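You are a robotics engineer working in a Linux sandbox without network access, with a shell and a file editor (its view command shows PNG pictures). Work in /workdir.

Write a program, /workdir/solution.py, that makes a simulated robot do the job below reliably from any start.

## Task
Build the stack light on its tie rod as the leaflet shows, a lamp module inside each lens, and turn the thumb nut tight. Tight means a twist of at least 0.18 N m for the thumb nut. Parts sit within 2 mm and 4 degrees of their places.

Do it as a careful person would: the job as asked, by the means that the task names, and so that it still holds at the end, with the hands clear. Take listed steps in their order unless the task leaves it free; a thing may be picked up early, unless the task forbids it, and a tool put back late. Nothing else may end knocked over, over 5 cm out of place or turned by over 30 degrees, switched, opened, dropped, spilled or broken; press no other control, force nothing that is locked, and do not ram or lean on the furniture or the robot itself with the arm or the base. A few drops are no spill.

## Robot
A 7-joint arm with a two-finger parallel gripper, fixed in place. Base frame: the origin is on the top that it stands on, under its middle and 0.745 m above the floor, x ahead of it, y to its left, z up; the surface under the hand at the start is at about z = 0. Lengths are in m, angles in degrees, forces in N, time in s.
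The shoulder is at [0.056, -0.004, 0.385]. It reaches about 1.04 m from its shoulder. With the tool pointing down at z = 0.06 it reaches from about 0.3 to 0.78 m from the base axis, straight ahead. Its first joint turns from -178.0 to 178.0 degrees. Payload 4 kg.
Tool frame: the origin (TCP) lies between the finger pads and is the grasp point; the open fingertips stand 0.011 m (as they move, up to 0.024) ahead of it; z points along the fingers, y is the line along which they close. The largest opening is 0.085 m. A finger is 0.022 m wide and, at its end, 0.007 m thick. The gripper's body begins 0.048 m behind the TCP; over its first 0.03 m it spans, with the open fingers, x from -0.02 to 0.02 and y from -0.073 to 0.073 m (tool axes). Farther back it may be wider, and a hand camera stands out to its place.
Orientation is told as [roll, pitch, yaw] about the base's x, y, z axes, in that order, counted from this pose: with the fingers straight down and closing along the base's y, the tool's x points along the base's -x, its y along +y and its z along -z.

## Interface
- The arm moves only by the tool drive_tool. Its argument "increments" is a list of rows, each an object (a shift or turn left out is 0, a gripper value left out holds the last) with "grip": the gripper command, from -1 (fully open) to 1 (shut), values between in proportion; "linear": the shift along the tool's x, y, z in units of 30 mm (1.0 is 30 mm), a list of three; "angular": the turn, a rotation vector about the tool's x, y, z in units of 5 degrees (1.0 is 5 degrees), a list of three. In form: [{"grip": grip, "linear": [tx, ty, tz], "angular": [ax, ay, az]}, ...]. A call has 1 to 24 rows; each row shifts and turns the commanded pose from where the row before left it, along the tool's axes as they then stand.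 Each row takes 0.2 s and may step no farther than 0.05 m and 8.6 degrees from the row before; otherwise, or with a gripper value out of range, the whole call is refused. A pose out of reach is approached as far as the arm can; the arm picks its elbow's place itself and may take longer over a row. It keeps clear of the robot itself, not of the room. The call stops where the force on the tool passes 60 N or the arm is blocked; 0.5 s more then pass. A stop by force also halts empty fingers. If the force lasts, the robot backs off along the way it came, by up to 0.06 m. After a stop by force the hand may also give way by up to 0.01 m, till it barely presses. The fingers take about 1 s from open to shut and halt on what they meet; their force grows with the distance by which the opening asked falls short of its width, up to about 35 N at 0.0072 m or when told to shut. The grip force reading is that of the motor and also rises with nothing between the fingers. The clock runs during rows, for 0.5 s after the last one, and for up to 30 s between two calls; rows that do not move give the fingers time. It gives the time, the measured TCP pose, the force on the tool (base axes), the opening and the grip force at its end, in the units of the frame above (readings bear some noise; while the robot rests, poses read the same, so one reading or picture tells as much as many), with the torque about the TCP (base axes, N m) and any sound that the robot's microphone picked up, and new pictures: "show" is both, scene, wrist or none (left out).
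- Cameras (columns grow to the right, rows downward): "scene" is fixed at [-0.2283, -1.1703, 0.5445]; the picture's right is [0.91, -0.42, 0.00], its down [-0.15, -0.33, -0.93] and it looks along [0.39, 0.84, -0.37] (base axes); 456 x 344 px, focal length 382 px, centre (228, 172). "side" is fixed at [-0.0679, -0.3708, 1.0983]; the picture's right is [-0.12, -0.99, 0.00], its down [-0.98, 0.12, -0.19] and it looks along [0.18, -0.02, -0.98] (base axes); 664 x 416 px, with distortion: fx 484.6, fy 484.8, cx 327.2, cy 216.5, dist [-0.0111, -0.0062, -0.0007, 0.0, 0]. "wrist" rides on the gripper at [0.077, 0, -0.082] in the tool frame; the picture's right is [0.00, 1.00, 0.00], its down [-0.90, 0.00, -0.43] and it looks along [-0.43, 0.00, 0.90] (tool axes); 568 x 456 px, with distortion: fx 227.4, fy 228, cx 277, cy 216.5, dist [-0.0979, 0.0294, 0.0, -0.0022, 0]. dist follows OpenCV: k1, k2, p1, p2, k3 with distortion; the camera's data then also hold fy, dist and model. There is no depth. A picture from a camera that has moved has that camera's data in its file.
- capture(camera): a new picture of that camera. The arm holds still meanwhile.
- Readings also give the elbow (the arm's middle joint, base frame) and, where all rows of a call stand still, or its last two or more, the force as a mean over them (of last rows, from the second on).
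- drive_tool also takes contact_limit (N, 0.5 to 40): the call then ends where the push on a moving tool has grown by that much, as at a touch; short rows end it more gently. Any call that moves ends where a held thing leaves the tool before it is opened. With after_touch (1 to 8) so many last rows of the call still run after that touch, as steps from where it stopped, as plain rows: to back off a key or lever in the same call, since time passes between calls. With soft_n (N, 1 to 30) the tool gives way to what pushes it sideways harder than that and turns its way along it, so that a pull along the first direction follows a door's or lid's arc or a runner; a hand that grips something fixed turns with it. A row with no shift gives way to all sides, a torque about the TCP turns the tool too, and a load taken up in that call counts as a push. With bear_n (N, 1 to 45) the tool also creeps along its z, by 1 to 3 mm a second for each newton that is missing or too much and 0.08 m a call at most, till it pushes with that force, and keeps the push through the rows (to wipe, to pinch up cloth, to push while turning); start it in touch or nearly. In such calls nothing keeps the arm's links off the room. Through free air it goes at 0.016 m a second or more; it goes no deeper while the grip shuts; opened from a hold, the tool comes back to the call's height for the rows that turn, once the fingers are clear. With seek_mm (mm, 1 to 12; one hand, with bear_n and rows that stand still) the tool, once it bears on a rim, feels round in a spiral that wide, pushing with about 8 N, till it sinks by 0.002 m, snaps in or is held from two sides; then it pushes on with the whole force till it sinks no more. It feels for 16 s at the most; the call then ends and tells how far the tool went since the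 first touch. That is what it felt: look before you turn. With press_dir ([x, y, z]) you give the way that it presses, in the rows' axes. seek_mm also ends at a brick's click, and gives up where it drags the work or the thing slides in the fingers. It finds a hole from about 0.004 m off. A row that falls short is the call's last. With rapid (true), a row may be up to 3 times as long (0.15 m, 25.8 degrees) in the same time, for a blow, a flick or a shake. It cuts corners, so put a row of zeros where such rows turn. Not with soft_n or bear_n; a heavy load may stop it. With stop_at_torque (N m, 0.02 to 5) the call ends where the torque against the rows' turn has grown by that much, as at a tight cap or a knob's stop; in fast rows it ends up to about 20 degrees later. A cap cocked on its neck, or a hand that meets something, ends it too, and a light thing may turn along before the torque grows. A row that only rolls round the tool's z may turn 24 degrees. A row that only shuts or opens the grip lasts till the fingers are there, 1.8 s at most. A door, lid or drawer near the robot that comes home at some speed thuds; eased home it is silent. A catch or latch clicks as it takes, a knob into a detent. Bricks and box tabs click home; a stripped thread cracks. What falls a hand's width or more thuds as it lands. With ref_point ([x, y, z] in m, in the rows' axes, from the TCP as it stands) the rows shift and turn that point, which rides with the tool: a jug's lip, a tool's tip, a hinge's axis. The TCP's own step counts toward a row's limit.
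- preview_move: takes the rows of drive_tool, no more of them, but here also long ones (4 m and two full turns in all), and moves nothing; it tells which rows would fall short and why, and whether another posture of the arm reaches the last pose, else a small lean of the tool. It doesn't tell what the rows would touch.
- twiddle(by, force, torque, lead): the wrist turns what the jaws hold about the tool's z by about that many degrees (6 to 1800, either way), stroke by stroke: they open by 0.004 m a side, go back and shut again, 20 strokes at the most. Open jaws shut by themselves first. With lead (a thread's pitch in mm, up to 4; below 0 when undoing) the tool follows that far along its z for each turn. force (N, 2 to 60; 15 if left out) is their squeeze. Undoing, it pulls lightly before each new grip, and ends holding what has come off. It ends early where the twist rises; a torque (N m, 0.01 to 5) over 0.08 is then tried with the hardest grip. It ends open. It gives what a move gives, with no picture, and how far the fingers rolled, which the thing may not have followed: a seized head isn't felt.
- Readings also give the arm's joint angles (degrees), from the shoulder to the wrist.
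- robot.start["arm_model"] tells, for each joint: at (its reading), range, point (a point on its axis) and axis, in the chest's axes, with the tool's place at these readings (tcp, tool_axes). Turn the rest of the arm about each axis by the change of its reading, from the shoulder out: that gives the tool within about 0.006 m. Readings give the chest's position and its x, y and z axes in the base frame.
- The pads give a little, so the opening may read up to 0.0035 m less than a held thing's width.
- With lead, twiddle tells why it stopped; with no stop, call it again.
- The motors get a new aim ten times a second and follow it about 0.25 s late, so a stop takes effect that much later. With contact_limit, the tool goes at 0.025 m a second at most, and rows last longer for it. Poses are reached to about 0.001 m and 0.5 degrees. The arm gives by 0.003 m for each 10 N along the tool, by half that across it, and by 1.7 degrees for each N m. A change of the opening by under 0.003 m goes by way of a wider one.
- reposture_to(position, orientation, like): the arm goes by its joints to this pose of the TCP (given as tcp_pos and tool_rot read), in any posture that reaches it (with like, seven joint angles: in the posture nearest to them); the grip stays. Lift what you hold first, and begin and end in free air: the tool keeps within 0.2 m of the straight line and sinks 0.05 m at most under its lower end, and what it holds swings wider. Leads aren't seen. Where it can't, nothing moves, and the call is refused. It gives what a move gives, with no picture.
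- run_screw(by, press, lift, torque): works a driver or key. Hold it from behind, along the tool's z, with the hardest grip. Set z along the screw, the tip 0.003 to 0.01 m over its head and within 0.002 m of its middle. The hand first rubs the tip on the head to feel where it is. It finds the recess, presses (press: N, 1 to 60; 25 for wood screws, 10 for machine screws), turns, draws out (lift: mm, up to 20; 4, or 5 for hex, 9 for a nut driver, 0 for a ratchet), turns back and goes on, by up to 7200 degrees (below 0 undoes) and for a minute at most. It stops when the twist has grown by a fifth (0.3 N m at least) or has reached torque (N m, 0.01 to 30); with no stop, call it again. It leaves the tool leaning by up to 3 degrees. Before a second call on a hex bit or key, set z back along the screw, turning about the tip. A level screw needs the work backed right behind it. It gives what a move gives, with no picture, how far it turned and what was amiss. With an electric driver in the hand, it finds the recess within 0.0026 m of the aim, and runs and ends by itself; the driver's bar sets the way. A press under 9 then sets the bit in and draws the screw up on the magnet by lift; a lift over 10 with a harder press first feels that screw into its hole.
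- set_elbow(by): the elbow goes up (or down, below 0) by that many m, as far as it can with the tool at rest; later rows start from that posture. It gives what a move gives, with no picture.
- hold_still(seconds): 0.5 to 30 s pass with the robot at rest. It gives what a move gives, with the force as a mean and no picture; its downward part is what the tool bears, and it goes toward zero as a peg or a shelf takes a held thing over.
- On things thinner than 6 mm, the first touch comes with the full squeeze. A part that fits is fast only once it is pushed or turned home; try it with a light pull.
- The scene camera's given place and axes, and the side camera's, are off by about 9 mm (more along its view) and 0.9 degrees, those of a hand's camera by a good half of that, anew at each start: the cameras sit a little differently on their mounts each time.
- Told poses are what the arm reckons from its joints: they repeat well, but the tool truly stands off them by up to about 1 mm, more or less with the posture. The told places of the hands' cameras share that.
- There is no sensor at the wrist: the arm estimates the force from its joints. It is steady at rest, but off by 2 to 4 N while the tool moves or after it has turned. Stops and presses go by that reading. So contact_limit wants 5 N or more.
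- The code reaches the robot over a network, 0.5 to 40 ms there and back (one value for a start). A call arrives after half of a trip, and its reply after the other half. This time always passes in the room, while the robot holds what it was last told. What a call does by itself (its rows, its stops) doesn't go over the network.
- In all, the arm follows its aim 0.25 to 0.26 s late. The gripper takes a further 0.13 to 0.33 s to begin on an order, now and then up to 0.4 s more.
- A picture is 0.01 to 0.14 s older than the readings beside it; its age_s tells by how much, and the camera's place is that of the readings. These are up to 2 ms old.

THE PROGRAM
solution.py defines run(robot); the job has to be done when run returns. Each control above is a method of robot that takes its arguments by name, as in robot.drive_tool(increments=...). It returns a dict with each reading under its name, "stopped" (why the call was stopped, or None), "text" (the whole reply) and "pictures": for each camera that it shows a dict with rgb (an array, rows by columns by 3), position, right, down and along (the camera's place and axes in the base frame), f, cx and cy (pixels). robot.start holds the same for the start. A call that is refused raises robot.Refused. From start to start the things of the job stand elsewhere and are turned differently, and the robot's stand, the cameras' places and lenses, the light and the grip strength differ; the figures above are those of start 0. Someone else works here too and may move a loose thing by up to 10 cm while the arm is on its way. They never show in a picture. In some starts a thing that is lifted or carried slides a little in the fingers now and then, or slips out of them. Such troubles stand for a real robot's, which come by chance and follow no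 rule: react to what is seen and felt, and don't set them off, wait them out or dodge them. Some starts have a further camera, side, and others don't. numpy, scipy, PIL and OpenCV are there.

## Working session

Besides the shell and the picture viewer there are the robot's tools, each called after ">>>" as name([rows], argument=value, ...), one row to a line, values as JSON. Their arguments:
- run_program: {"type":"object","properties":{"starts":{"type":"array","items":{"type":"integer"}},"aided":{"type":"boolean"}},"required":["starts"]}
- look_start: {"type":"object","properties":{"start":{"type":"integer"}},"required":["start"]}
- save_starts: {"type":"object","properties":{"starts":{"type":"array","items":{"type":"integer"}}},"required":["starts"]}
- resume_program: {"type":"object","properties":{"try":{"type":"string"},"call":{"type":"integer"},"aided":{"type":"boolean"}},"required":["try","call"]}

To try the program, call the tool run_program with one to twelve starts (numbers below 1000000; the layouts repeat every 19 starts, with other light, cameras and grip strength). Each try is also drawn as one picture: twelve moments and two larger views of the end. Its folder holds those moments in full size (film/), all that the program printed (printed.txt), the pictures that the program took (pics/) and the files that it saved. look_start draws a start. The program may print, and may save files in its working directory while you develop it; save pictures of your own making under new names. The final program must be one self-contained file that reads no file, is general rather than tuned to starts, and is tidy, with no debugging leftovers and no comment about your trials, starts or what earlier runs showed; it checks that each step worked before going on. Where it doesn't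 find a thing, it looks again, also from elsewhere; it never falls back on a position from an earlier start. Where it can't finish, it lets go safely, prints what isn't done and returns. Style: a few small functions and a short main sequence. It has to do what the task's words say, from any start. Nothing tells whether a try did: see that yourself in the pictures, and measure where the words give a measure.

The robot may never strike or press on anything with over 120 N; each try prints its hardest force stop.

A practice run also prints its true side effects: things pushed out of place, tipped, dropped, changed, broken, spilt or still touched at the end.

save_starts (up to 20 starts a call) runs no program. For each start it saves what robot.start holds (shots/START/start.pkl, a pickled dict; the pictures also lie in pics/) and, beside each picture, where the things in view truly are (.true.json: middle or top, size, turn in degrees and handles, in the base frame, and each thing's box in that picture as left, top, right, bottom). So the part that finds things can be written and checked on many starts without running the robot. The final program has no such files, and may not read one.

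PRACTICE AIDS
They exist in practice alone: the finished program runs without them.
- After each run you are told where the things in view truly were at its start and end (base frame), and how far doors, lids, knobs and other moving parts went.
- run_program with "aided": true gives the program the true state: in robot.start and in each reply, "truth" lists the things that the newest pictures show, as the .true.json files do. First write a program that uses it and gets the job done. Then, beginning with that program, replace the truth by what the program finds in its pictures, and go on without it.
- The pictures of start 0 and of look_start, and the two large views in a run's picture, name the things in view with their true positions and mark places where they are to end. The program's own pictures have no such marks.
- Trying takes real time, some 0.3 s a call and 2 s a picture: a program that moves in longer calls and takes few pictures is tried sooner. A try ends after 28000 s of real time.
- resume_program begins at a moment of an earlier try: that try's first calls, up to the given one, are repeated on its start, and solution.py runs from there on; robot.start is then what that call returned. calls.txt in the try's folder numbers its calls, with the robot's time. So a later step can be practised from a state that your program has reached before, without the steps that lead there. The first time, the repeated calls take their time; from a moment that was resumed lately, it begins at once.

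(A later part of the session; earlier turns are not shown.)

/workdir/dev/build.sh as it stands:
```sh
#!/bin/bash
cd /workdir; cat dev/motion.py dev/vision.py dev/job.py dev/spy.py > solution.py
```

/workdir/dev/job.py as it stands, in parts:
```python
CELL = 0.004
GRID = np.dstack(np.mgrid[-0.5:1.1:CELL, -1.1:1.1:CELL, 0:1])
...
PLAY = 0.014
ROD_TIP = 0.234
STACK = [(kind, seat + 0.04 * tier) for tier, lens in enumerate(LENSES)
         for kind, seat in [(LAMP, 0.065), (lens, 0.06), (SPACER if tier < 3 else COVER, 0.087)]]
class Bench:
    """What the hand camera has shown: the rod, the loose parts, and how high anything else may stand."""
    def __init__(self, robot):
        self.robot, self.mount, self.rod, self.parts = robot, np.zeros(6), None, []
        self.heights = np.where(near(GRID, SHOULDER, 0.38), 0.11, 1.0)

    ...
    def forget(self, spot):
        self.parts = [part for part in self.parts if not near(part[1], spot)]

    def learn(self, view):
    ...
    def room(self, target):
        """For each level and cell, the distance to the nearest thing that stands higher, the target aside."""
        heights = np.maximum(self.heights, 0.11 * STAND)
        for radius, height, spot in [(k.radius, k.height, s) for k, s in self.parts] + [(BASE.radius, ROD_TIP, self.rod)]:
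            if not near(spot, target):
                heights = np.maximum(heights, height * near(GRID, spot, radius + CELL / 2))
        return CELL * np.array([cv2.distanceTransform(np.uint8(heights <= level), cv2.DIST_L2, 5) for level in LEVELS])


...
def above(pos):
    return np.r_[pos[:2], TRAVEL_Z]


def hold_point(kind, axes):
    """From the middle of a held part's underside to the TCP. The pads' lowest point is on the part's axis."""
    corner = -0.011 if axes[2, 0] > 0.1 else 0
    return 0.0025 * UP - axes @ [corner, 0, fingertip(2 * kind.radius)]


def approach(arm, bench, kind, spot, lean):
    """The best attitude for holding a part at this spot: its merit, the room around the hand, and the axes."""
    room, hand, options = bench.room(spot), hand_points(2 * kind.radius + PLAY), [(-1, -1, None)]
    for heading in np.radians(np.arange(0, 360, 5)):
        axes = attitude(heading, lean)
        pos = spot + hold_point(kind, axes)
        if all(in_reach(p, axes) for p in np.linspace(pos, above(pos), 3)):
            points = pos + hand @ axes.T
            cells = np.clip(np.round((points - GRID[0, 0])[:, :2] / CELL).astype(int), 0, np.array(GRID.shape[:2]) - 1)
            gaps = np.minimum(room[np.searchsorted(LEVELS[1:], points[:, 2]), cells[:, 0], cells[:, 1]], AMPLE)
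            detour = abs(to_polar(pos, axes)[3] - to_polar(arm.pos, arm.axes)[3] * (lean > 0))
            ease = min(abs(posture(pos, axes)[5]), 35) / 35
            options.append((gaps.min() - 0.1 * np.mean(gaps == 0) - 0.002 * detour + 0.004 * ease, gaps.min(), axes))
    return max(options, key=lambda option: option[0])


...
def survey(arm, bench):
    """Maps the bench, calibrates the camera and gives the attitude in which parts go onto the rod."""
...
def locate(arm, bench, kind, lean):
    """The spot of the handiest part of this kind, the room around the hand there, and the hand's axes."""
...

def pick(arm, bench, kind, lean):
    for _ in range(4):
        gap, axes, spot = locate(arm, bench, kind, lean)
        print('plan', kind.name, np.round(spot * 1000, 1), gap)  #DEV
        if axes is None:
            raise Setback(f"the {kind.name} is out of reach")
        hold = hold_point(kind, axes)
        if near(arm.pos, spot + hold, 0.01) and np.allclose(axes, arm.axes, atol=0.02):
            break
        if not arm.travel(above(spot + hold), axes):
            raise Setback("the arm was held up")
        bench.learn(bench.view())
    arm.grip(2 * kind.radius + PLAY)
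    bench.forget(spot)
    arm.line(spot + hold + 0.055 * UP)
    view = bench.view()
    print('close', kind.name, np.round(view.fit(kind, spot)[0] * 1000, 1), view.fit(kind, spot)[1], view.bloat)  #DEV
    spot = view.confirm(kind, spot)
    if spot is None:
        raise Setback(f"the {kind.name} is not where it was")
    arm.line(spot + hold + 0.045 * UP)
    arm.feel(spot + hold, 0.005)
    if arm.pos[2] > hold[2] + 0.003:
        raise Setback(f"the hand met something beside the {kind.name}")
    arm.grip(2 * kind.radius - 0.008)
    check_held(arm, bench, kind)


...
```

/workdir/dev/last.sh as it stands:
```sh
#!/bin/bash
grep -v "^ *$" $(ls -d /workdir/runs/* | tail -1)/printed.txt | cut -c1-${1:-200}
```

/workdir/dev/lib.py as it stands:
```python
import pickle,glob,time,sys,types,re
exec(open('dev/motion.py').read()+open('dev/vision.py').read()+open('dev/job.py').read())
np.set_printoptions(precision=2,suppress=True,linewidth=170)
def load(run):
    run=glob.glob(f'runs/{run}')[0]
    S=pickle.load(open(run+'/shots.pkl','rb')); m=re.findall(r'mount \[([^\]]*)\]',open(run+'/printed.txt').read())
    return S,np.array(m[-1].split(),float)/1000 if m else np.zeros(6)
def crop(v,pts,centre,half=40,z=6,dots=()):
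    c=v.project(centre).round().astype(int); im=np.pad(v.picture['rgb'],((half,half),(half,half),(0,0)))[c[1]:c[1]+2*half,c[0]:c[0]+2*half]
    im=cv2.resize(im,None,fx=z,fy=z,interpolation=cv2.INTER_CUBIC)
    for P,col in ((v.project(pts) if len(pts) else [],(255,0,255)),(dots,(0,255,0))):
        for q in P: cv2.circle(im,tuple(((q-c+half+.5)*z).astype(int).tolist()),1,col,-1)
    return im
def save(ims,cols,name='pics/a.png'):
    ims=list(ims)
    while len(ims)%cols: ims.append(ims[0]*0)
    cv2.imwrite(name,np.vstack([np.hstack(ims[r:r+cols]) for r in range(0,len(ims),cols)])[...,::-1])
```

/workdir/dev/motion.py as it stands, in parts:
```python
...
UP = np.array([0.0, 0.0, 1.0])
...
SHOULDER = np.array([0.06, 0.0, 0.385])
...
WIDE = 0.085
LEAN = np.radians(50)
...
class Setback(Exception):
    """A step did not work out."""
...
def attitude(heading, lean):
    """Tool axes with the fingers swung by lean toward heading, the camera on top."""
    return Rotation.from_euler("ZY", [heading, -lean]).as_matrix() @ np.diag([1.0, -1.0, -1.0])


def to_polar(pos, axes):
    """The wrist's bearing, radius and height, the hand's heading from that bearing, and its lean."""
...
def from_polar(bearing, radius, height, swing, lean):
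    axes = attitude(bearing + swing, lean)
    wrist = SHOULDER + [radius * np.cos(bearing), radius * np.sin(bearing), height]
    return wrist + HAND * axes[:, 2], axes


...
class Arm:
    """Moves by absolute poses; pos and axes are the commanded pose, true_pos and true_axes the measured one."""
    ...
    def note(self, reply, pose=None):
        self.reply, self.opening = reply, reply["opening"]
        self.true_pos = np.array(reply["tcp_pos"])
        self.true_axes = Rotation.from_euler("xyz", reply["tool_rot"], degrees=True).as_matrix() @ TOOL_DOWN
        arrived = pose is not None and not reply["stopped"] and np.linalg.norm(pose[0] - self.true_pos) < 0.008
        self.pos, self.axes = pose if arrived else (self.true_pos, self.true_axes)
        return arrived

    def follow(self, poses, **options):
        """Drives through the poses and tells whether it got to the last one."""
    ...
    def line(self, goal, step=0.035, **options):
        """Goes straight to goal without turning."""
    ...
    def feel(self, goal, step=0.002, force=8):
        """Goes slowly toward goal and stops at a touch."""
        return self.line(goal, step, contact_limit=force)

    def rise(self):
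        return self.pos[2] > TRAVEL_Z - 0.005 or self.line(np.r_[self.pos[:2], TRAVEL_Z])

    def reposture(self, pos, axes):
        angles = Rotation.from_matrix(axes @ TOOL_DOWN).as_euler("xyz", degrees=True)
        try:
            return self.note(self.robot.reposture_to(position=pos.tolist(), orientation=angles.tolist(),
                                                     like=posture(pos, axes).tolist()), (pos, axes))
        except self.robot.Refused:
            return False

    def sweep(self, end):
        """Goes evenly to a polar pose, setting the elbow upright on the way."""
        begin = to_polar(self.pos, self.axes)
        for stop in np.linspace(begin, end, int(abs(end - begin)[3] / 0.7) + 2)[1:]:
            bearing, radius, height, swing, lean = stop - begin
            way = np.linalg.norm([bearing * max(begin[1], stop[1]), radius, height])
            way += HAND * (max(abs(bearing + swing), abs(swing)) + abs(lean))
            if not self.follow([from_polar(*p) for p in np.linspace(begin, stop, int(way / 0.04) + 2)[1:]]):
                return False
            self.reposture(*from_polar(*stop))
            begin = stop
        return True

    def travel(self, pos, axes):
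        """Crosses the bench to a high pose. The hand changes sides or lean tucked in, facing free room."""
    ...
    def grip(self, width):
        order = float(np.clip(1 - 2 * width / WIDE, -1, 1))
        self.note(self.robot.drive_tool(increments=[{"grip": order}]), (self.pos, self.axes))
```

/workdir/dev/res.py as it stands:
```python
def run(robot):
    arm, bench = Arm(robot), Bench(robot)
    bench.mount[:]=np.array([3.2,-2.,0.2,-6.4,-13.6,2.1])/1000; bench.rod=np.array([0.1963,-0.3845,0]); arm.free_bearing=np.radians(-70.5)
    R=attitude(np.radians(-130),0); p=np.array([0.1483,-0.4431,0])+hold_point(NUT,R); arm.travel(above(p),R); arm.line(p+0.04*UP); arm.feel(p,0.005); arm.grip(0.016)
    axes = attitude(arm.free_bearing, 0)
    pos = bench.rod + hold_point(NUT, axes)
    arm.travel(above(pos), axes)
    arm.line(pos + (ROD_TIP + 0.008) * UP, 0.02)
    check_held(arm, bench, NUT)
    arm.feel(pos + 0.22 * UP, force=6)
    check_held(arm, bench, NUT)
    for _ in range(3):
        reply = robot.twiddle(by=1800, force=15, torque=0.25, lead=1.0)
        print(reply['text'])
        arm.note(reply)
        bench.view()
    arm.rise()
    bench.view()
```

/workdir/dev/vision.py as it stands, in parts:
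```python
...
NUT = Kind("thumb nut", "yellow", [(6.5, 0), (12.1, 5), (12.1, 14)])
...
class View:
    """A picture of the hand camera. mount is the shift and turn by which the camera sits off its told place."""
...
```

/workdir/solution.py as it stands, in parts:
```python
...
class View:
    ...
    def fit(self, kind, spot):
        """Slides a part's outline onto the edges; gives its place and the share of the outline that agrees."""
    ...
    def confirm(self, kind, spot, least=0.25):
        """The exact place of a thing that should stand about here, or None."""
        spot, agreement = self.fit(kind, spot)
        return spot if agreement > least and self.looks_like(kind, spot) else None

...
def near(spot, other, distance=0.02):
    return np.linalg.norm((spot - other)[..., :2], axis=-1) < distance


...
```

```bash
cd /workdir; dev/last.sh 430 | grep -v -e '^chest' -e '^elbow' -e '^joint' -e '^tcp' -e '^t:' -e '^tool_rot'
```

```text
#1 travel/rise/line t638.8 p[147.9 -442.4 299.8] F[-0.5 0.3 -4.2] o39.7 g0 q[-77 25 2 95 -1 60 0]   
#2 travel/sweep t640.1 p[148.0 -442.7 300.4] F[-0.1 1.5 -2.4] o39.7 g0 q[-73 25 9 95 -5 60 -22]   
#3 travel/sweep/reposture t641.0 p[149.1 -443.0 299.8] F[-0.4 1.6 -2.7] o39.7 g0 q[-78 25 2 95 -1 60 -25]   
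#4 travel/sweep t642.4 p[148.0 -442.8 299.7] F[1.4 1.4 -2.7] o39.7 g0 q[-73 25 8 95 -4 60 -47]   
#5 travel/sweep/reposture t643.4 p[148.2 -442.9 299.5] F[1.8 1.7 -2.4] o39.7 g0 q[-77 25 3 95 -2 60 -49]   
#6 line t645.3 p[148.5 -443.6 65.5] F[0.6 0.7 -1.5] o39.7 g0 q[-78 49 2 106 -4 26 -47]   
#7 feel/line t646.7 p[148.6 -443.4 55.2] F[1.3 0.0 -1.1] o39.7 g0 q[-78 51 2 106 -4 24 -47] STOP  
#8 grip t648.0 p[148.5 -443.4 56.2] F[1.0 0.3 -0.2] o15.5 g0 q[-78 50 2 106 -4 24 -47]   
#9 travel/rise/line t650.1 p[148.2 -443.0 301.4] F[2.2 0.1 -2.0] o15.5 g0 q[-76 25 5 95 -2 61 -49]   
#10 travel/sweep t651.7 p[173.9 -414.2 301.0] F[-1.3 -0.1 -2.1] o15.5 g0 q[-76 22 -2 99 1 59 -26]   
#11 travel/sweep/reposture t652.5 p[173.8 -414.2 299.6] F[-1.5 0.9 -1.4] o15.5 g0 q[-76 23 -2 99 1 59 -26]   
#12 travel/sweep t654.0 p[196.7 -383.9 299.9] F[-3.5 1.1 -2.0] o15.5 g0 q[-77 20 -9 103 4 57 -4]   
#13 travel/sweep/reposture t655.1 p[196.6 -384.0 299.8] F[-1.9 0.7 -0.9] o15.5 g0 q[-70 20 0 103 0 57 0]   
#14 line t656.1 p[195.8 -384.3 267.9] F[-2.1 1.3 -1.4] o15.5 g0 q[-70 22 0 106 0 51 0]   
#15 check_held/view PIC 0 
held thumb nut [ 195.7 -384.4  241.6] [-10.5   4.4   0. ] 0.0 3.6
CRASH Traceback (most recent call last):
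  File "solution.py", line 605, in run
    try: _run(s)
         ~~~~^^^
  File "solution.py", line 567, in run
    check_held(arm, bench, NUT)
    ~~~~~~~~~~^^^^^^^^^^^^^^^^^
  File "solution.py", line 509, in check_held
    raise Setback(f"the {kind.name} is not in the hand")
<run_path>.Setback: the thumb nut is not in the hand
```

```bash
cd /workdir && cat > dev/t.py <<'E'
exec(open('dev/lib.py').read())
S,m=load('015*'); b=Bench(None); b.mount[:]=m; b.rod=np.array([0.1963,-0.3845,0])
for p in S[:8]+[S[70]]: b.learn(View(p,b.mount))
b.parts=[p for p in b.parts if p[0] is NUT]
arm=Arm(types.SimpleNamespace(start=S[-1]))
for lean in (0,LEAN):
    r=approach(arm,b,NUT,b.parts[0][1],lean); print(r[:2],np.degrees(np.arctan2(r[2][0,1],-r[2][1,1])))
i,j=((b.rod-GRID[0,0])[:2]/CELL).astype(int)
for row in b.heights[i-22:i+16,j-24:j+16]: print(''.join('.#X'[int(h>0)+int(h>0.011)] for h in row))
E
python dev/t.py
```

```text
(np.float64(0.0011703484629207218), np.float32(0.0)) -80.00000000000003
(np.float64(0.01095684545536804), np.float32(0.012)) 45.00000000000001
........................................
........................................
........................................
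........................................
........................................
........................................
........................................
........................................
........................................
........................................
........................................
...............######################...
..............#######################...
..............#######################...
.............########################...
..............#######################...
..............#######################...
..............#######################...
.............########################...
..............#######################...
..............#######################...
..............#######################...
..............#######################...
.............########################...
..............#######################...
..............#######################...
..............#######################...
..............#######################...
.............########################...
..............#######################...
..............#######################...
..............#######################...
..............#######################...
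..............#######################...
.........................###########....
........................................
........................................
........................................
```

```bash
cd /workdir && sed -i 's/np.radians(-130),0); p=np.array(\[0.1483,-0.4431,0\])/np.radians(-80),0); p=np.array([0.1483,-0.4431,0.0])/' dev/res.py
cat dev/motion.py dev/vision.py dev/job.py dev/res.py dev/spy.py > solution.py
```

```text
(no output)
```

>>> resume_program(try="015_start0", call=441, aided=true)

```text
start 0: the program ran to its end; ended at 857 s after 21 calls; force stops 0; side effects: none; picture: runs/020_start0/film.png
truly, at the start (base frame, m): lamp module middle [0.245, -0.262, 0.011], turned 162.0 degrees; white lens middle [0.049, -0.464, 0.016], turned -137.0 degrees; tier spacer middle [0.338, -0.234, 0.009], turned -89.0 degrees; lamp module middle [0.076, -0.341, 0.011], turned -153.0 degrees; green lens middle [0.339, -0.61, 0.016], turned -151.0 degrees; tier spacer middle [0.134, -0.196, 0.009], turned -140.0 degrees; lamp module middle [0.077, -0.264, 0.011], turned -140.0 degrees; yellow lens middle [0.166, -0.685, 0.016], turned 16.0 degrees; tier spacer middle [0.277, -0.449, 0.009], turned 136.0 degrees; lamp module middle [0.284, -0.329, 0.011], turned -23.0 degrees; red lens middle [0.136, -0.501, 0.016], turned 39.0 degrees; top cover middle [0.226, -0.584, 0.009], turned -79.0 degrees; thumb nut middle [0.148, -0.444, 0.007], turned 84.0 degrees
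truly, at the end (base frame, m): white lens middle [0.196, -0.385, 0.076], turned 168.0 degrees; tier spacer middle [0.196, -0.385, 0.175], turned 74.0 degrees; green lens middle [0.196, -0.385, 0.116], turned 124.0 degrees; tier spacer middle [0.196, -0.385, 0.096], turned -95.0 degrees; yellow lens middle [0.196, -0.385, 0.155], turned -31.0 degrees; tier spacer middle [0.196, -0.385, 0.136], turned -25.0 degrees; red lens middle [0.196, -0.385, 0.195], turned -19.0 degrees; top cover middle [0.196, -0.385, 0.215], turned -153.0 degrees; thumb nut middle [0.196, -0.385, 0.23], turned -25.0 degrees; stack light leaflet middle [0.515, -0.385, 0.133], turned -90.0 degrees
```

```bash
cd /workdir; dev/last.sh 430 | grep -v -e '^chest' -e '^elbow' -e '^joint' -e '^tcp' -e '^t:' -e '^tool_rot'
```

```text
#1 travel/rise/line t638.8 p[148.4 -442.0 300.3] F[-0.6 0.4 -3.9] o39.7 g0 q[-77 25 2 95 -1 60 0]   
#2 travel/sweep t639.5 p[147.4 -443.2 300.1] F[-0.4 2.2 -4.9] o39.7 g0 q[-78 25 2 95 -1 60 0]   
#3 travel/sweep/reposture t640.2 p[148.5 -443.2 300.0] F[-1.5 1.5 -3.4] o39.7 g0 q[-77 25 2 95 -1 60 0]   
#4 line t642.2 p[148.4 -443.4 65.7] F[-1.7 1.8 -3.5] o39.7 g0 q[-77 49 2 106 -4 25 2]   
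#5 feel/line t644.9 p[147.8 -443.6 30.3] F[0.0 -0.6 1.5] o39.7 g0 q[-78 54 2 105 -4 21 2] STOP  
#6 grip t646.2 p[149.0 -443.7 31.6] F[1.4 0.2 2.1] o25.2 g30 q[-78 54 2 105 -4 21 2]   
#7 travel/rise/line t648.5 p[148.3 -442.7 300.4] F[0.3 -0.5 -0.8] o25.2 g30 q[-75 25 5 95 -2 60 1]   
#8 travel/sweep t649.9 p[196.0 -384.5 299.3] F[0.2 -0.5 -0.7] o25.2 g29 q[-69 20 2 103 -1 57 1]   
#9 travel/sweep/reposture t650.6 p[196.1 -384.8 300.2] F[0.6 -0.7 -1.4] o25.2 g29 q[-69 20 2 103 -1 57 1]   
#10 line t651.5 p[195.9 -384.4 267.8] F[1.2 -0.2 -0.6] o25.2 g30 q[-71 23 0 106 0 51 0]   
#11 check_held/view PIC 0 [('thumb nut', [0.196, -0.385, 0.243], 0)]
held thumb nut [ 195.9 -384.5  241.5] [ 2.8 -3.   0. ] 0.0 2.19
#12 feel/line t653.4 p[196.1 -384.5 261.4] F[-0.9 -0.1 2.1] o25.2 g30 q[-70 23 0 106 0 50 0] STOP  
#13 check_held/view PIC 1 [('thumb nut', [0.196, -0.385, 0.236], 0)]
held thumb nut [ 196.1 -384.6  235.1] [-0.6  0.1  0. ] 0.02 0.51
#14  t718.1 p[196.1 -385.0 259.1] F[14.1 -0.5 6.7] o38.4 g0 q[-22 44 79 108 -47 69 -173]  {'fingers rolled': '940.0', 'strokes': '6'} T[-0.12, 1.43, -0.28]
contact_force: [14.1, -0.5, 6.7]
mean force: [13.99, -0.67, 6.73]
torque: [-0.12, 1.43, -0.28]
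opening: 0.0384
gripper_force: 0.0
fingers rolled: 940.0
strokes: 6
#15 view PIC 2 [('thumb nut', [0.196, -0.385, 0.234], 0)]
#16  t778.6 p[196.2 -384.9 257.1] F[12.4 0.0 7.0] o38.4 g0 q[-23 45 80 108 -47 70 -172]  {'fingers rolled': '720.0', 'strokes': '5'} T[-0.32, 1.34, -0.04]
contact_force: [12.4, 0.0, 7.0]
mean force: [12.35, -0.05, 7.04]
torque: [-0.32, 1.34, -0.04]
opening: 0.0384
gripper_force: 0.1
fingers rolled: 720.0
strokes: 5
#17 view PIC 3 [('thumb nut', [0.196, -0.385, 0.232], 0)]
#18  t855.5 p[196.3 -385.3 255.6] F[4.7 -0.3 3.1] o38.4 g0 q[-39 29 46 107 -24 55 -65] STOP {'fingers rolled': '553.0', 'strokes': '7'} T[-0.14, 0.46, -0.02]
contact_force: [4.7, -0.3, 3.1]
mean force: [4.77, -0.39, 3.17]
torque: [-0.14, 0.46, -0.02]
opening: 0.0384
gripper_force: 0.1
fingers rolled: 553.0
strokes: 7
stopped: the twist at the wrist rose to the torque asked for
#19 view PIC 4 [('thumb nut', [0.196, -0.385, 0.23], 0)]
#20 rise/line t856.5 p[196.5 -384.8 300.6] F[5.2 -0.1 1.3] o38.4 g0 q[-36 25 48 103 -20 62 -68]   
#21 view PIC 5 
```

```bash
cd /workdir
tail -4 runs/020_start0/calls.txt; cat > dev/res.py <<'E'
def run(robot):
    def turn(d,n=1):
        r=robot.drive_tool(increments=[{"angular":[0,0,d/5/n]}]*n+[{},{},{}]); print(d,r['tool_rot'][2],r['torque'],r['contact_force'],r['gripper_force'],{k:v for k,v in r.items() if 'sound' in k or 'heard' in k}); return r
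    for d in (0,2,2,2,-2,-2,-2): turn(d)
    robot.drive_tool(increments=[{"grip":1}]); print('grip')
    for d in [0]+[1]*6+[2]*5+[4]*6: r=turn(d)
    print(r['text'])
    print([t for t in robot.capture(camera='wrist')['truth'] if 'nut' in t['name']])
    robot.drive_tool(increments=[{"grip":0}]); turn(0)
E
cat dev/res.py > solution.py
```

```text
459 855.5 s twiddle
460 855.5 s capture
461 856.5 s drive_tool
462 856.6 s capture
```

>>> resume_program(try="020_start0", call=459, aided=true)

```text
start 0: the program ran to its end; ended at 893 s after 29 calls; force stops 0; side effects: none; picture: runs/021_start0/film.png
truly, at the start (base frame, m): lamp module middle [0.245, -0.262, 0.011], turned 162.0 degrees; white lens middle [0.049, -0.464, 0.016], turned -137.0 degrees; tier spacer middle [0.338, -0.234, 0.009], turned -89.0 degrees; lamp module middle [0.076, -0.341, 0.011], turned -153.0 degrees; green lens middle [0.339, -0.61, 0.016], turned -151.0 degrees; tier spacer middle [0.134, -0.196, 0.009], turned -140.0 degrees; lamp module middle [0.077, -0.264, 0.011], turned -140.0 degrees; yellow lens middle [0.166, -0.685, 0.016], turned 16.0 degrees; tier spacer middle [0.277, -0.449, 0.009], turned 136.0 degrees; lamp module middle [0.284, -0.329, 0.011], turned -23.0 degrees; red lens middle [0.136, -0.501, 0.016], turned 39.0 degrees; top cover middle [0.226, -0.584, 0.009], turned -79.0 degrees; thumb nut middle [0.148, -0.444, 0.007], turned 84.0 degrees
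truly, at the end (base frame, m): white lens middle [0.196, -0.385, 0.076], turned 168.0 degrees; tier spacer middle [0.196, -0.385, 0.175], turned 69.0 degrees; green lens middle [0.196, -0.385, 0.116], turned 124.0 degrees; tier spacer middle [0.196, -0.385, 0.096], turned -95.0 degrees; yellow lens middle [0.196, -0.385, 0.155], turned -35.0 degrees; tier spacer middle [0.196, -0.385, 0.136], turned -27.0 degrees; red lens middle [0.196, -0.385, 0.195], turned -26.0 degrees; top cover middle [0.196, -0.385, 0.214], turned -163.0 degrees; thumb nut middle [0.196, -0.385, 0.23], turned -62.0 degrees; stack light leaflet middle [0.515, -0.385, 0.133], turned -90.0 degrees
0 20.1 [-0.17, 0.48, -0.03] [4.8, -0.1, 2.8] 0.0 {}
2 18.3 [-0.21, 0.53, 0.12] [5.7, -0.1, 3.0] 0.1 {}
2 16.0 [-0.23, 0.55, 0.03] [5.3, 0.0, 3.5] 0.1 {}
2 14.3 [-0.32, 0.68, -0.02] [5.4, 0.9, 3.7] 0.0 {}
-2 15.8 [-0.26, 0.53, -0.16] [4.4, 0.8, 4.7] 0.1 {}
-2 17.9 [-0.12, 0.58, -0.02] [4.8, 0.1, 3.7] 0.1 {}
-2 19.9 [-0.17, 0.76, 0.05] [5.4, 0.3, 3.0] 0.0 {}
grip
0 19.9 [-0.08, 0.72, 0.13] [5.2, 0.8, 3.2] 34.4 {}
1 19.0 [-0.14, 0.65, 0.13] [4.8, 0.3, 2.6] 34.7 {}
1 18.1 [-0.13, 0.63, 0.15] [4.7, 0.4, 2.8] 34.7 {}
1 17.2 [-0.18, 0.57, 0.19] [4.9, 0.6, 2.9] 34.8 {}
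1 16.3 [-0.2, 0.44, 0.06] [4.2, 0.2, 3.1] 34.6 {}
1 15.1 [-0.04, 0.56, 0.05] [4.9, -0.6, 3.7] 34.6 {}
1 14.2 [-0.04, 0.49, -0.04] [4.9, -0.4, 3.6] 34.6 {}
2 12.1 [-0.16, 0.34, -0.08] [4.5, 0.3, 3.4] 34.3 {}
2 10.3 [-0.05, 0.44, -0.11] [5.4, 0.1, 3.7] 35.1 {}
2 8.3 [-0.26, 0.67, -0.22] [6.1, 0.9, 3.5] 35.1 {}
2 6.4 [-0.15, 0.66, -0.3] [6.3, -0.2, 3.0] 34.8 {}
2 4.2 [-0.16, 0.74, -0.28] [6.4, -0.4, 3.4] 34.9 {}
4 0.2 [0.02, 0.62, -0.2] [6.4, -0.8, 3.5] 34.9 {}
4 -3.8 [-0.02, 0.66, -0.12] [6.2, -0.2, 4.9] 34.4 {}
4 -7.8 [-0.19, 0.7, -0.04] [7.2, 0.5, 3.8] 34.9 {}
4 -11.9 [0.11, 0.64, -0.03] [7.0, -0.6, 4.0] 35.2 {}
4 -15.8 [-0.05, 0.9, 0.1] [7.3, 1.0, 6.5] 35.0 {}
4 -19.6 [-0.21, 0.74, -0.02] [7.1, -1.3, 4.8] 34.8 {}
t: 889.9
tcp_pos: [0.1964, -0.3852, 0.2556]
tool_rot: [0.6, 0.8, -19.6]
contact_force: [7.1, -1.3, 4.8]
mean force: [7.87, -0.02, 4.83]
torque: [-0.21, 0.74, -0.02]
opening: 0.0252
gripper_force: 34.8
joint angles: [-32.3, 32.7, 56.4, 107.3, -31.3, 58.3, -97.4]
elbow: [0.2511, -0.1308, 0.736]
joints allow a turn about the tool's z of: [110.0, -360.0]
chest position: [-0.0001, 0.0001, 0.3847]
chest axes: [[1.0, 0.0, 0.0], [0.0, 1.0, 0.0], [0.0, 0.0, 1.0]]
[{'name': 'thumb nut', 'centre': [0.196, -0.385, 0.23], 'size': [0.026, 0.026, 0.014], 'yaw': -62.0, 'tilt': 0, 'foot_top_z': [0.223, 0.237]}]
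0 -20.2 [-0.28, 1.03, -0.14] [8.1, 0.1, 5.2] 0.1 {}
```

```bash
cd /workdir; dev/last.sh 130 | head -16
```

```text
0 20.1 [-0.17, 0.48, -0.03] [4.8, -0.1, 2.8] 0.0 {}
2 18.3 [-0.21, 0.53, 0.12] [5.7, -0.1, 3.0] 0.1 {}
2 16.0 [-0.23, 0.55, 0.03] [5.3, 0.0, 3.5] 0.1 {}
2 14.3 [-0.32, 0.68, -0.02] [5.4, 0.9, 3.7] 0.0 {}
-2 15.8 [-0.26, 0.53, -0.16] [4.4, 0.8, 4.7] 0.1 {}
-2 17.9 [-0.12, 0.58, -0.02] [4.8, 0.1, 3.7] 0.1 {}
-2 19.9 [-0.17, 0.76, 0.05] [5.4, 0.3, 3.0] 0.0 {}
grip
0 19.9 [-0.08, 0.72, 0.13] [5.2, 0.8, 3.2] 34.4 {}
1 19.0 [-0.14, 0.65, 0.13] [4.8, 0.3, 2.6] 34.7 {}
1 18.1 [-0.13, 0.63, 0.15] [4.7, 0.4, 2.8] 34.7 {}
1 17.2 [-0.18, 0.57, 0.19] [4.9, 0.6, 2.9] 34.8 {}
1 16.3 [-0.2, 0.44, 0.06] [4.2, 0.2, 3.1] 34.6 {}
1 15.1 [-0.04, 0.56, 0.05] [4.9, -0.6, 3.7] 34.6 {}
1 14.2 [-0.04, 0.49, -0.04] [4.9, -0.4, 3.6] 34.6 {}
2 12.1 [-0.16, 0.34, -0.08] [4.5, 0.3, 3.4] 34.3 {}
```

```bash
cd /workdir && cat > dev/res.py <<'E'
import numpy as np
def run(robot):
    def rest(n=6):
        R=[robot.hold_still(seconds=0.5) for _ in range(n)]; t=[r['torque'][2] for r in R]
        return f"{np.mean(t):.2f}±{np.std(t):.2f} Fz {R[-1]['contact_force'][2]} o{R[-1]['opening']} yaw {R[-1]['tool_rot'][2]}"
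    def nut(): return [(t['yaw'],t['foot_top_z']) for t in robot.capture(camera='wrist')['truth'] if 'nut' in t['name'] or 'cover' in t['name']]
    def turn(d):
        n=int(abs(d)/8)+1; r=robot.drive_tool(increments=[{"angular":[0,0,d/5/n]}]*n); print([l for l in r['text'].split('\n') if 'sound' in l or 'heard' in l or 'crack' in l or 'stopped' in l] or '',end='')
    print([robot.hold_still(seconds=0.5)['torque'][2] for _ in range(12)])
    for k in range(8):
        turn(-45); a=rest(); robot.drive_tool(increments=[{"grip":1}]); turn(45); b=rest(); robot.drive_tool(increments=[{"grip":0.2}]); c=rest()
        print(k,'open',a,'| turned',b,'| released',c,nut())
    print(' '*2600)
E
cat dev/res.py > solution.py
```

```text
(no output)
```

>>> resume_program(try="020_start0", call=459, aided=true)

```text
start 0: the program ran to its end; ended at 1064 s after 196 calls; force stops 0; side effects: none; picture: runs/022_start0/film.png
truly, at the start (base frame, m): lamp module middle [0.245, -0.262, 0.011], turned 162.0 degrees; white lens middle [0.049, -0.464, 0.016], turned -137.0 degrees; tier spacer middle [0.338, -0.234, 0.009], turned -89.0 degrees; lamp module middle [0.076, -0.341, 0.011], turned -153.0 degrees; green lens middle [0.339, -0.61, 0.016], turned -151.0 degrees; tier spacer middle [0.134, -0.196, 0.009], turned -140.0 degrees; lamp module middle [0.077, -0.264, 0.011], turned -140.0 degrees; yellow lens middle [0.166, -0.685, 0.016], turned 16.0 degrees; tier spacer middle [0.277, -0.449, 0.009], turned 136.0 degrees; lamp module middle [0.284, -0.329, 0.011], turned -23.0 degrees; red lens middle [0.136, -0.501, 0.016], turned 39.0 degrees; top cover middle [0.226, -0.584, 0.009], turned -79.0 degrees; thumb nut middle [0.148, -0.444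, 0.007], turned 84.0 degrees
truly, at the end (base frame, m): white lens middle [0.196, -0.385, 0.076], turned 168.0 degrees; tier spacer middle [0.196, -0.385, 0.175], turned 71.0 degrees; green lens middle [0.196, -0.385, 0.116], turned 124.0 degrees; tier spacer middle [0.196, -0.385, 0.096], turned -95.0 degrees; yellow lens middle [0.196, -0.385, 0.155], turned -33.0 degrees; tier spacer middle [0.196, -0.385, 0.136], turned -27.0 degrees; red lens middle [0.196, -0.385, 0.195], turned -24.0 degrees; top cover middle [0.196, -0.385, 0.214], turned -160.0 degrees; thumb nut middle [0.196, -0.385, 0.23], turned -88.0 degrees; stack light leaflet middle [0.515, -0.385, 0.133], turned -90.0 degrees
```

```bash
cd /workdir; dev/last.sh 260 | head -16
```

```text
[-0.02, 0.0, 0.01, 0.01, -0.01, -0.02, -0.02, -0.02, -0.02, 0.0, 0.02, -0.02]
0 open -0.07±0.01 Fz 1.7 o0.0384 yaw 65.0 | turned -0.25±0.06 Fz 3.4 o0.0252 yaw 20.4 | released -0.27±0.01 Fz 3.0 o0.0344 yaw 19.9 [(-155.0, [0.206, 0.223]), (-53.0, [0.223, 0.237])]
1 open -0.03±0.01 Fz 2.1 o0.0344 yaw 64.9 | turned 0.08±0.07 Fz 3.5 o0.0256 yaw 20.2 | released 0.05±0.01 Fz 2.5 o0.0344 yaw 20.2 [(-156.0, [0.206, 0.223]), (-81.0, [0.223, 0.237])]
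2 open -0.16±0.02 Fz 2.0 o0.0344 yaw 65.1 | turned 0.06±0.08 Fz 2.9 o0.0252 yaw 20.0 | released -0.14±0.02 Fz 3.0 o0.0344 yaw 20.1 [(-157.0, [0.206, 0.223]), (-84.0, [0.223, 0.237])]
3 open -0.08±0.02 Fz 1.1 o0.0344 yaw 64.9 | turned -0.06±0.06 Fz 6.4 o0.0252 yaw 20.1 | released -0.09±0.02 Fz 2.8 o0.0344 yaw 20.1 [(-158.0, [0.206, 0.223]), (-85.0, [0.223, 0.237])]
4 open 0.01±0.02 Fz 2.0 o0.0344 yaw 65.1 | turned -0.16±0.08 Fz 6.2 o0.0252 yaw 19.9 | released -0.25±0.01 Fz 4.3 o0.0344 yaw 19.9 [(-159.0, [0.206, 0.223]), (-86.0, [0.223, 0.237])]
5 open -0.06±0.01 Fz 2.4 o0.0344 yaw 64.8 | turned -0.26±0.06 Fz 8.1 o0.0252 yaw 20.0 | released -0.13±0.02 Fz 3.1 o0.0344 yaw 20.0 [(-159.0, [0.206, 0.223]), (-87.0, [0.223, 0.237])]
6 open -0.11±0.01 Fz 1.0 o0.0344 yaw 64.8 | turned -0.13±0.07 Fz 3.3 o0.0252 yaw 20.1 | released -0.09±0.04 Fz 3.5 o0.0344 yaw 20.1 [(-160.0, [0.206, 0.223]), (-87.0, [0.223, 0.237])]
7 open -0.06±0.01 Fz 2.8 o0.0344 yaw 65.0 | turned -0.01±0.07 Fz 3.4 o0.0252 yaw 20.1 | released 0.04±0.03 Fz 3.4 o0.0344 yaw 20.1 [(-160.0, [0.206, 0.223]), (-88.0, [0.223, 0.237])]
```

```bash
cd /workdir
cat > dev/res.py <<'E'
import numpy as np
def run(robot):
    def nut(): return [t['yaw'] for t in robot.capture(camera='wrist')['truth'] if 'nut' in t['name']]
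    def turn(d,**k):
        n=int(abs(d)/8.1)+1; return robot.drive_tool(increments=[{"angular":[0,0,d/5/n]}]*n,**k)
    turn(-110)
    robot.drive_tool(increments=[{"grip":1}])
    for k in range(13):
        r=turn(8); t=[r['torque'][2]]+[robot.hold_still(seconds=0.5)['torque'][2] for _ in range(2)]
        print(r['tool_rot'][2],t,nut(),r['opening'])
    for q in (0.2,0.3,0.45,0.6):
        a=r['tool_rot'][2]; r=turn(24,stop_at_torque=q); print(q,round(a-r['tool_rot'][2],1),r['stopped'],r['torque'][2])
    print(nut())
    print(' '*2600)
E
cat dev/res.py > solution.py
```

```text
(no output)
```

>>> resume_program(try="020_start0", call=459, aided=true)

```text
start 0: the program ran to its end; ended at 902 s after 59 calls; force stops 0; side effects: tower nut is still touched; picture: runs/023_start0/film.png
truly, at the start (base frame, m): lamp module middle [0.245, -0.262, 0.011], turned 162.0 degrees; white lens middle [0.049, -0.464, 0.016], turned -137.0 degrees; tier spacer middle [0.338, -0.234, 0.009], turned -89.0 degrees; lamp module middle [0.076, -0.341, 0.011], turned -153.0 degrees; green lens middle [0.339, -0.61, 0.016], turned -151.0 degrees; tier spacer middle [0.134, -0.196, 0.009], turned -140.0 degrees; lamp module middle [0.077, -0.264, 0.011], turned -140.0 degrees; yellow lens middle [0.166, -0.685, 0.016], turned 16.0 degrees; tier spacer middle [0.277, -0.449, 0.009], turned 136.0 degrees; lamp module middle [0.284, -0.329, 0.011], turned -23.0 degrees; red lens middle [0.136, -0.501, 0.016], turned 39.0 degrees; top cover middle [0.226, -0.584, 0.009], turned -79.0 degrees; thumb nut middle [0.148, -0.444, 0.007], turned 84.0 degrees
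truly, at the end (base frame, m): white lens middle [0.196, -0.385, 0.076], turned 168.0 degrees; tier spacer middle [0.196, -0.385, 0.175], turned 69.0 degrees; green lens middle [0.196, -0.385, 0.116], turned 124.0 degrees; tier spacer middle [0.196, -0.385, 0.096], turned -95.0 degrees; yellow lens middle [0.196, -0.385, 0.155], turned -34.0 degrees; tier spacer middle [0.196, -0.385, 0.136], turned -27.0 degrees; red lens middle [0.196, -0.385, 0.195], turned -25.0 degrees; top cover middle [0.196, -0.385, 0.214], turned -162.0 degrees; thumb nut middle [0.196, -0.385, 0.23], turned -83.0 degrees; stack light leaflet middle [0.515, -0.385, 0.133], turned -90.0 degrees
```

```bash
cd /workdir; dev/last.sh 260 | head -26
```

```text
122.4 [0.14, -0.1, -0.06] [-33.0] 0.026
114.5 [0.04, -0.05, 0.02] [-41.0] 0.026
106.7 [0.18, 0.13, 0.11] [-49.0] 0.026
98.7 [0.35, 0.12, 0.15] [-57.0] 0.026
90.5 [0.07, -0.1, -0.02] [-58.0] 0.026
82.2 [0.0, -0.06, -0.12] [-58.0] 0.0256
74.5 [0.03, -0.09, -0.14] [-59.0] 0.0252
66.7 [0.19, -0.12, -0.14] [-66.0] 0.0252
58.9 [0.24, 0.05, 0.03] [-73.0] 0.0256
50.8 [0.29, 0.02, -0.01] [-80.0] 0.0256
42.3 [0.29, 0.1, 0.07] [-81.0] 0.026
34.3 [0.04, -0.03, -0.02] [-81.0] 0.026
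26.1 [-0.03, -0.02, -0.14] [-81.0] 0.0252
0.2 1.4 stopped in row 2: the torque grew by the amount asked; the commanded pose is now the measured one -0.06
0.3 3.3 stopped in row 2: the torque grew by the amount asked; the commanded pose is now the measured one -0.17
0.45 23.4 None 0.02
0.6 23.9 None 0.16
[-83.0]
```

```bash
cd /workdir
python - <<'E'
m=open('dev/motion.py').read()
m=m.replace("""            if not self.follow([from_polar(*p) for p in np.linspace(begin, stop, int(way / 0.04) + 2)[1:]]):
                return False
            self.reposture(*from_polar(*stop))
""","""            arrived = self.follow([from_polar(*p) for p in np.linspace(begin, stop, int(way / 0.04) + 2)[1:]])
            if self.reply["stopped"] or not (self.reposture(*from_polar(*stop)) or arrived):
                return False
""")
m+='''
    def holds(self, kind):
        return abs(self.opening - 2 * kind.radius) < 0.004
'''
open('dev/motion.py','w').write(m)
s=open('dev/job.py').read()
s=s.replace("self.rod, self.parts = robot, np.zeros(6), None, []","self.rod, self.parts, self.tried = robot, np.zeros(6), None, [], []")
s=s.replace("""            options.append((gaps.min() - 0.1 * np.mean(gaps == 0) - 0.002 * detour + 0.004 * ease, gaps.min(), axes))
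""","""            repeats = sum(near(spot, s) and axes[:, 1] @ a[:, 1] > 0.95 for s, a in bench.tried)
            merit = gaps.min() - 0.001 * (gaps == 0).sum() - 0.002 * detour + 0.004 * (ease - repeats)
            options.append((merit, gaps.min(), axes))
""").replace("[(-1, -1, None)]","[(-np.inf, 0, None)]")
s=s[:s.index("def pick(")]+'''def go_over(arm, pos, axes):
    if not arm.travel(above(pos), axes):
        raise Setback("the arm was held up on its way")


def pick(arm, bench, kind, lean):
    """Takes a part off the bench; gives the middle of its underside in the tool's axes."""
    for _ in range(4):
        gap, axes, spot = locate(arm, bench, kind, lean)
        print('plan', kind.name, np.round(spot * 1000, 1), gap)  #DEV
        if axes is None:
            raise Setback(f"the {kind.name} is out of reach")
        hold = hold_point(kind, axes)
        if near(arm.pos, spot + hold, 0.01) and np.allclose(axes, arm.axes, atol=0.02):
            break
        go_over(arm, spot + hold, axes)
        view = bench.view()
        if view.confirm(kind, spot) is None:
            bench.forget(spot)
        bench.learn(view)
    else:
        raise Setback(f"the {kind.name} does not stay in one place")
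    bench.tried.append((spot, axes))
    arm.grip(2 * kind.radius + PLAY)
    arm.line(spot + hold + 0.055 * UP)
    view = bench.view()
    print('close', kind.name, np.round(view.fit(kind, spot)[0] * 1000, 1), view.fit(kind, spot)[1].round(2), view.bloat.round(2))  #DEV
    bench.forget(spot)
    spot = view.confirm(kind, spot)
    if spot is None:
        raise Setback(f"the {kind.name} is not where it was")
    arm.line(spot + hold + 0.045 * UP)
    arm.feel(spot + hold, 0.005)
    if arm.pos[2] > hold[2] + 0.005:
        raise Setback(f"the hand met something beside the {kind.name}")
    arm.grip(2 * kind.radius - SQUEEZE)
    if not arm.holds(kind):
        raise Setback(f"the fingers missed the {kind.name}")
    return axes.T @ (spot - arm.true_pos) * [1, 0, 1]


def set_down(arm, bench, kind, grasp):
    """Stands the held part on a free patch of the bench."""
    reach = np.linalg.norm((GRID - SHOULDER)[..., :2], axis=2)
    merit = np.minimum(bench.room(None)[0], 0.1) - 0.1 * np.linalg.norm((GRID - arm.pos)[..., :2], axis=2)
    spot = GRID.reshape(-1, 3)[(merit - (abs(reach - 0.5) > 0.12)).argmax()]
    axes = approach(arm, bench, kind, spot, LEAN * (arm.axes[2, 0] > 0.1))[2]
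    print('set down', kind.name, spot)  #DEV
    go_over(arm, spot - axes @ grasp, axes)
    arm.line(spot - axes @ grasp + 0.05 * UP)
    arm.feel(spot - axes @ grasp, 0.005)
    arm.grip(2 * kind.radius + PLAY)
    bench.parts.append((kind, spot))


def check_held(arm, bench, kind, grasp):
    view = bench.view()  #DEV
    nominal = arm.true_pos + arm.true_axes @ grasp  #DEV
    spot, agreement = view.fit(kind, nominal)  #DEV
    A = attitude(to_polar(arm.pos, arm.axes)[[0, 3]].sum(), 0).T * [[1], [-1], [-1]]  #DEV
    print('held', kind.name, np.round(A @ (spot - nominal) * 1000, 1), round(agreement, 2), round(view.bloat, 2), 'TRUE', [(np.round(A @ (t['centre'] - nominal - kind.middle) * 1000).tolist(), t['tilt']) for t in arm.robot.truth or [] if t['name'] == kind.name and np.linalg.norm(t['centre'] - nominal) < 0.03])  #DEV
    if not arm.holds(kind):
        raise Setback(f"the {kind.name} slipped out of the fingers")


def slide_on(arm, bench, kind, grasp, axes, seat):
    """Lowers the held part over the rod until it rests; gives the height of its underside."""
    pos = bench.rod - axes @ grasp
    go_over(arm, pos, axes)
    arm.line(pos + (ROD_TIP + 0.012) * UP, 0.02)
    check_held(arm, bench, kind, grasp)
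    if arm.feel(pos + (seat + 0.01) * UP, 0.01):
        arm.feel(pos + (seat - 0.004) * UP)
    print('SEAT', kind.name, round((arm.true_pos[2] - pos[2] - seat) * 1000, 1), arm.opening)  #DEV
    if not arm.holds(kind) or abs(arm.true_pos[2] - pos[2] - seat) > 0.002:  #DEV
        check_held(arm, bench, kind, grasp)  #DEV
    if arm.true_pos[2] - pos[2] > seat + 0.003:
        raise Setback(f"the {kind.name} does not go down to its seat")


def stack(arm, bench, kind, seat):
    slide_on(arm, bench, kind, pick(arm, bench, kind, LEAN), bench.rod_axes, seat)
    arm.grip(2 * kind.radius + PLAY)
    arm.line(arm.pos - 0.04 * arm.axes[:, 2])


def screw_on(arm, bench, kind, seat):
    if locate(arm, bench, kind, 0)[0] < 0.006:
        set_down(arm, bench, kind, pick(arm, bench, kind, LEAN))
    grasp = pick(arm, bench, kind, 0)
    slide_on(arm, bench, kind, grasp, attitude(arm.free_bearing, 0), seat + 0.006)
    for _ in range(6):
        arm.note(arm.robot.twiddle(by=1800, force=15, torque=0.25, lead=1.0))
        print('twiddle', arm.reply['stopped'], round(((arm.pos + arm.axes @ grasp)[2] - seat) * 1000, 1))  #DEV
        if arm.reply["stopped"]:
            break
    bench.view()  #DEV
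    arm.grip(0)
    arm.follow([(arm.pos, arm.axes @ Rotation.from_euler("z", a, degrees=True).as_matrix()) for a in range(4, 94, 4)])
    arm.grip(2 * kind.radius + PLAY)
    bench.view()  #DEV


def run(robot):
    arm, bench = Arm(robot), Bench(robot)
    bench.rod_axes = survey(arm, bench)
    for kind, seat in STACK + [(NUT, 0.223)]:
        for _ in range(3):
            try:
                (screw_on if kind is NUT else stack)(arm, bench, kind, seat)
                break
            except Setback as setback:
                print('SETBACK', setback)
                arm.rise()
                if arm.holds(kind):
                    set_down(arm, bench, kind, -arm.axes.T @ hold_point(kind, arm.axes))
                    arm.rise()
                arm.grip(WIDE)
                bench.learn(bench.view())
        else:
            break
    arm.rise()
'''
s=s.replace("if not near(spot, target):","if target is None or not near(spot, target):")
open('dev/job.py','w').write(s)
E
dev/build.sh; python -c "import ast;ast.parse(open('/workdir/solution.py').read())"; python -m pyflakes solution.py
```

```text
python3.13: No module named pyflakes
```

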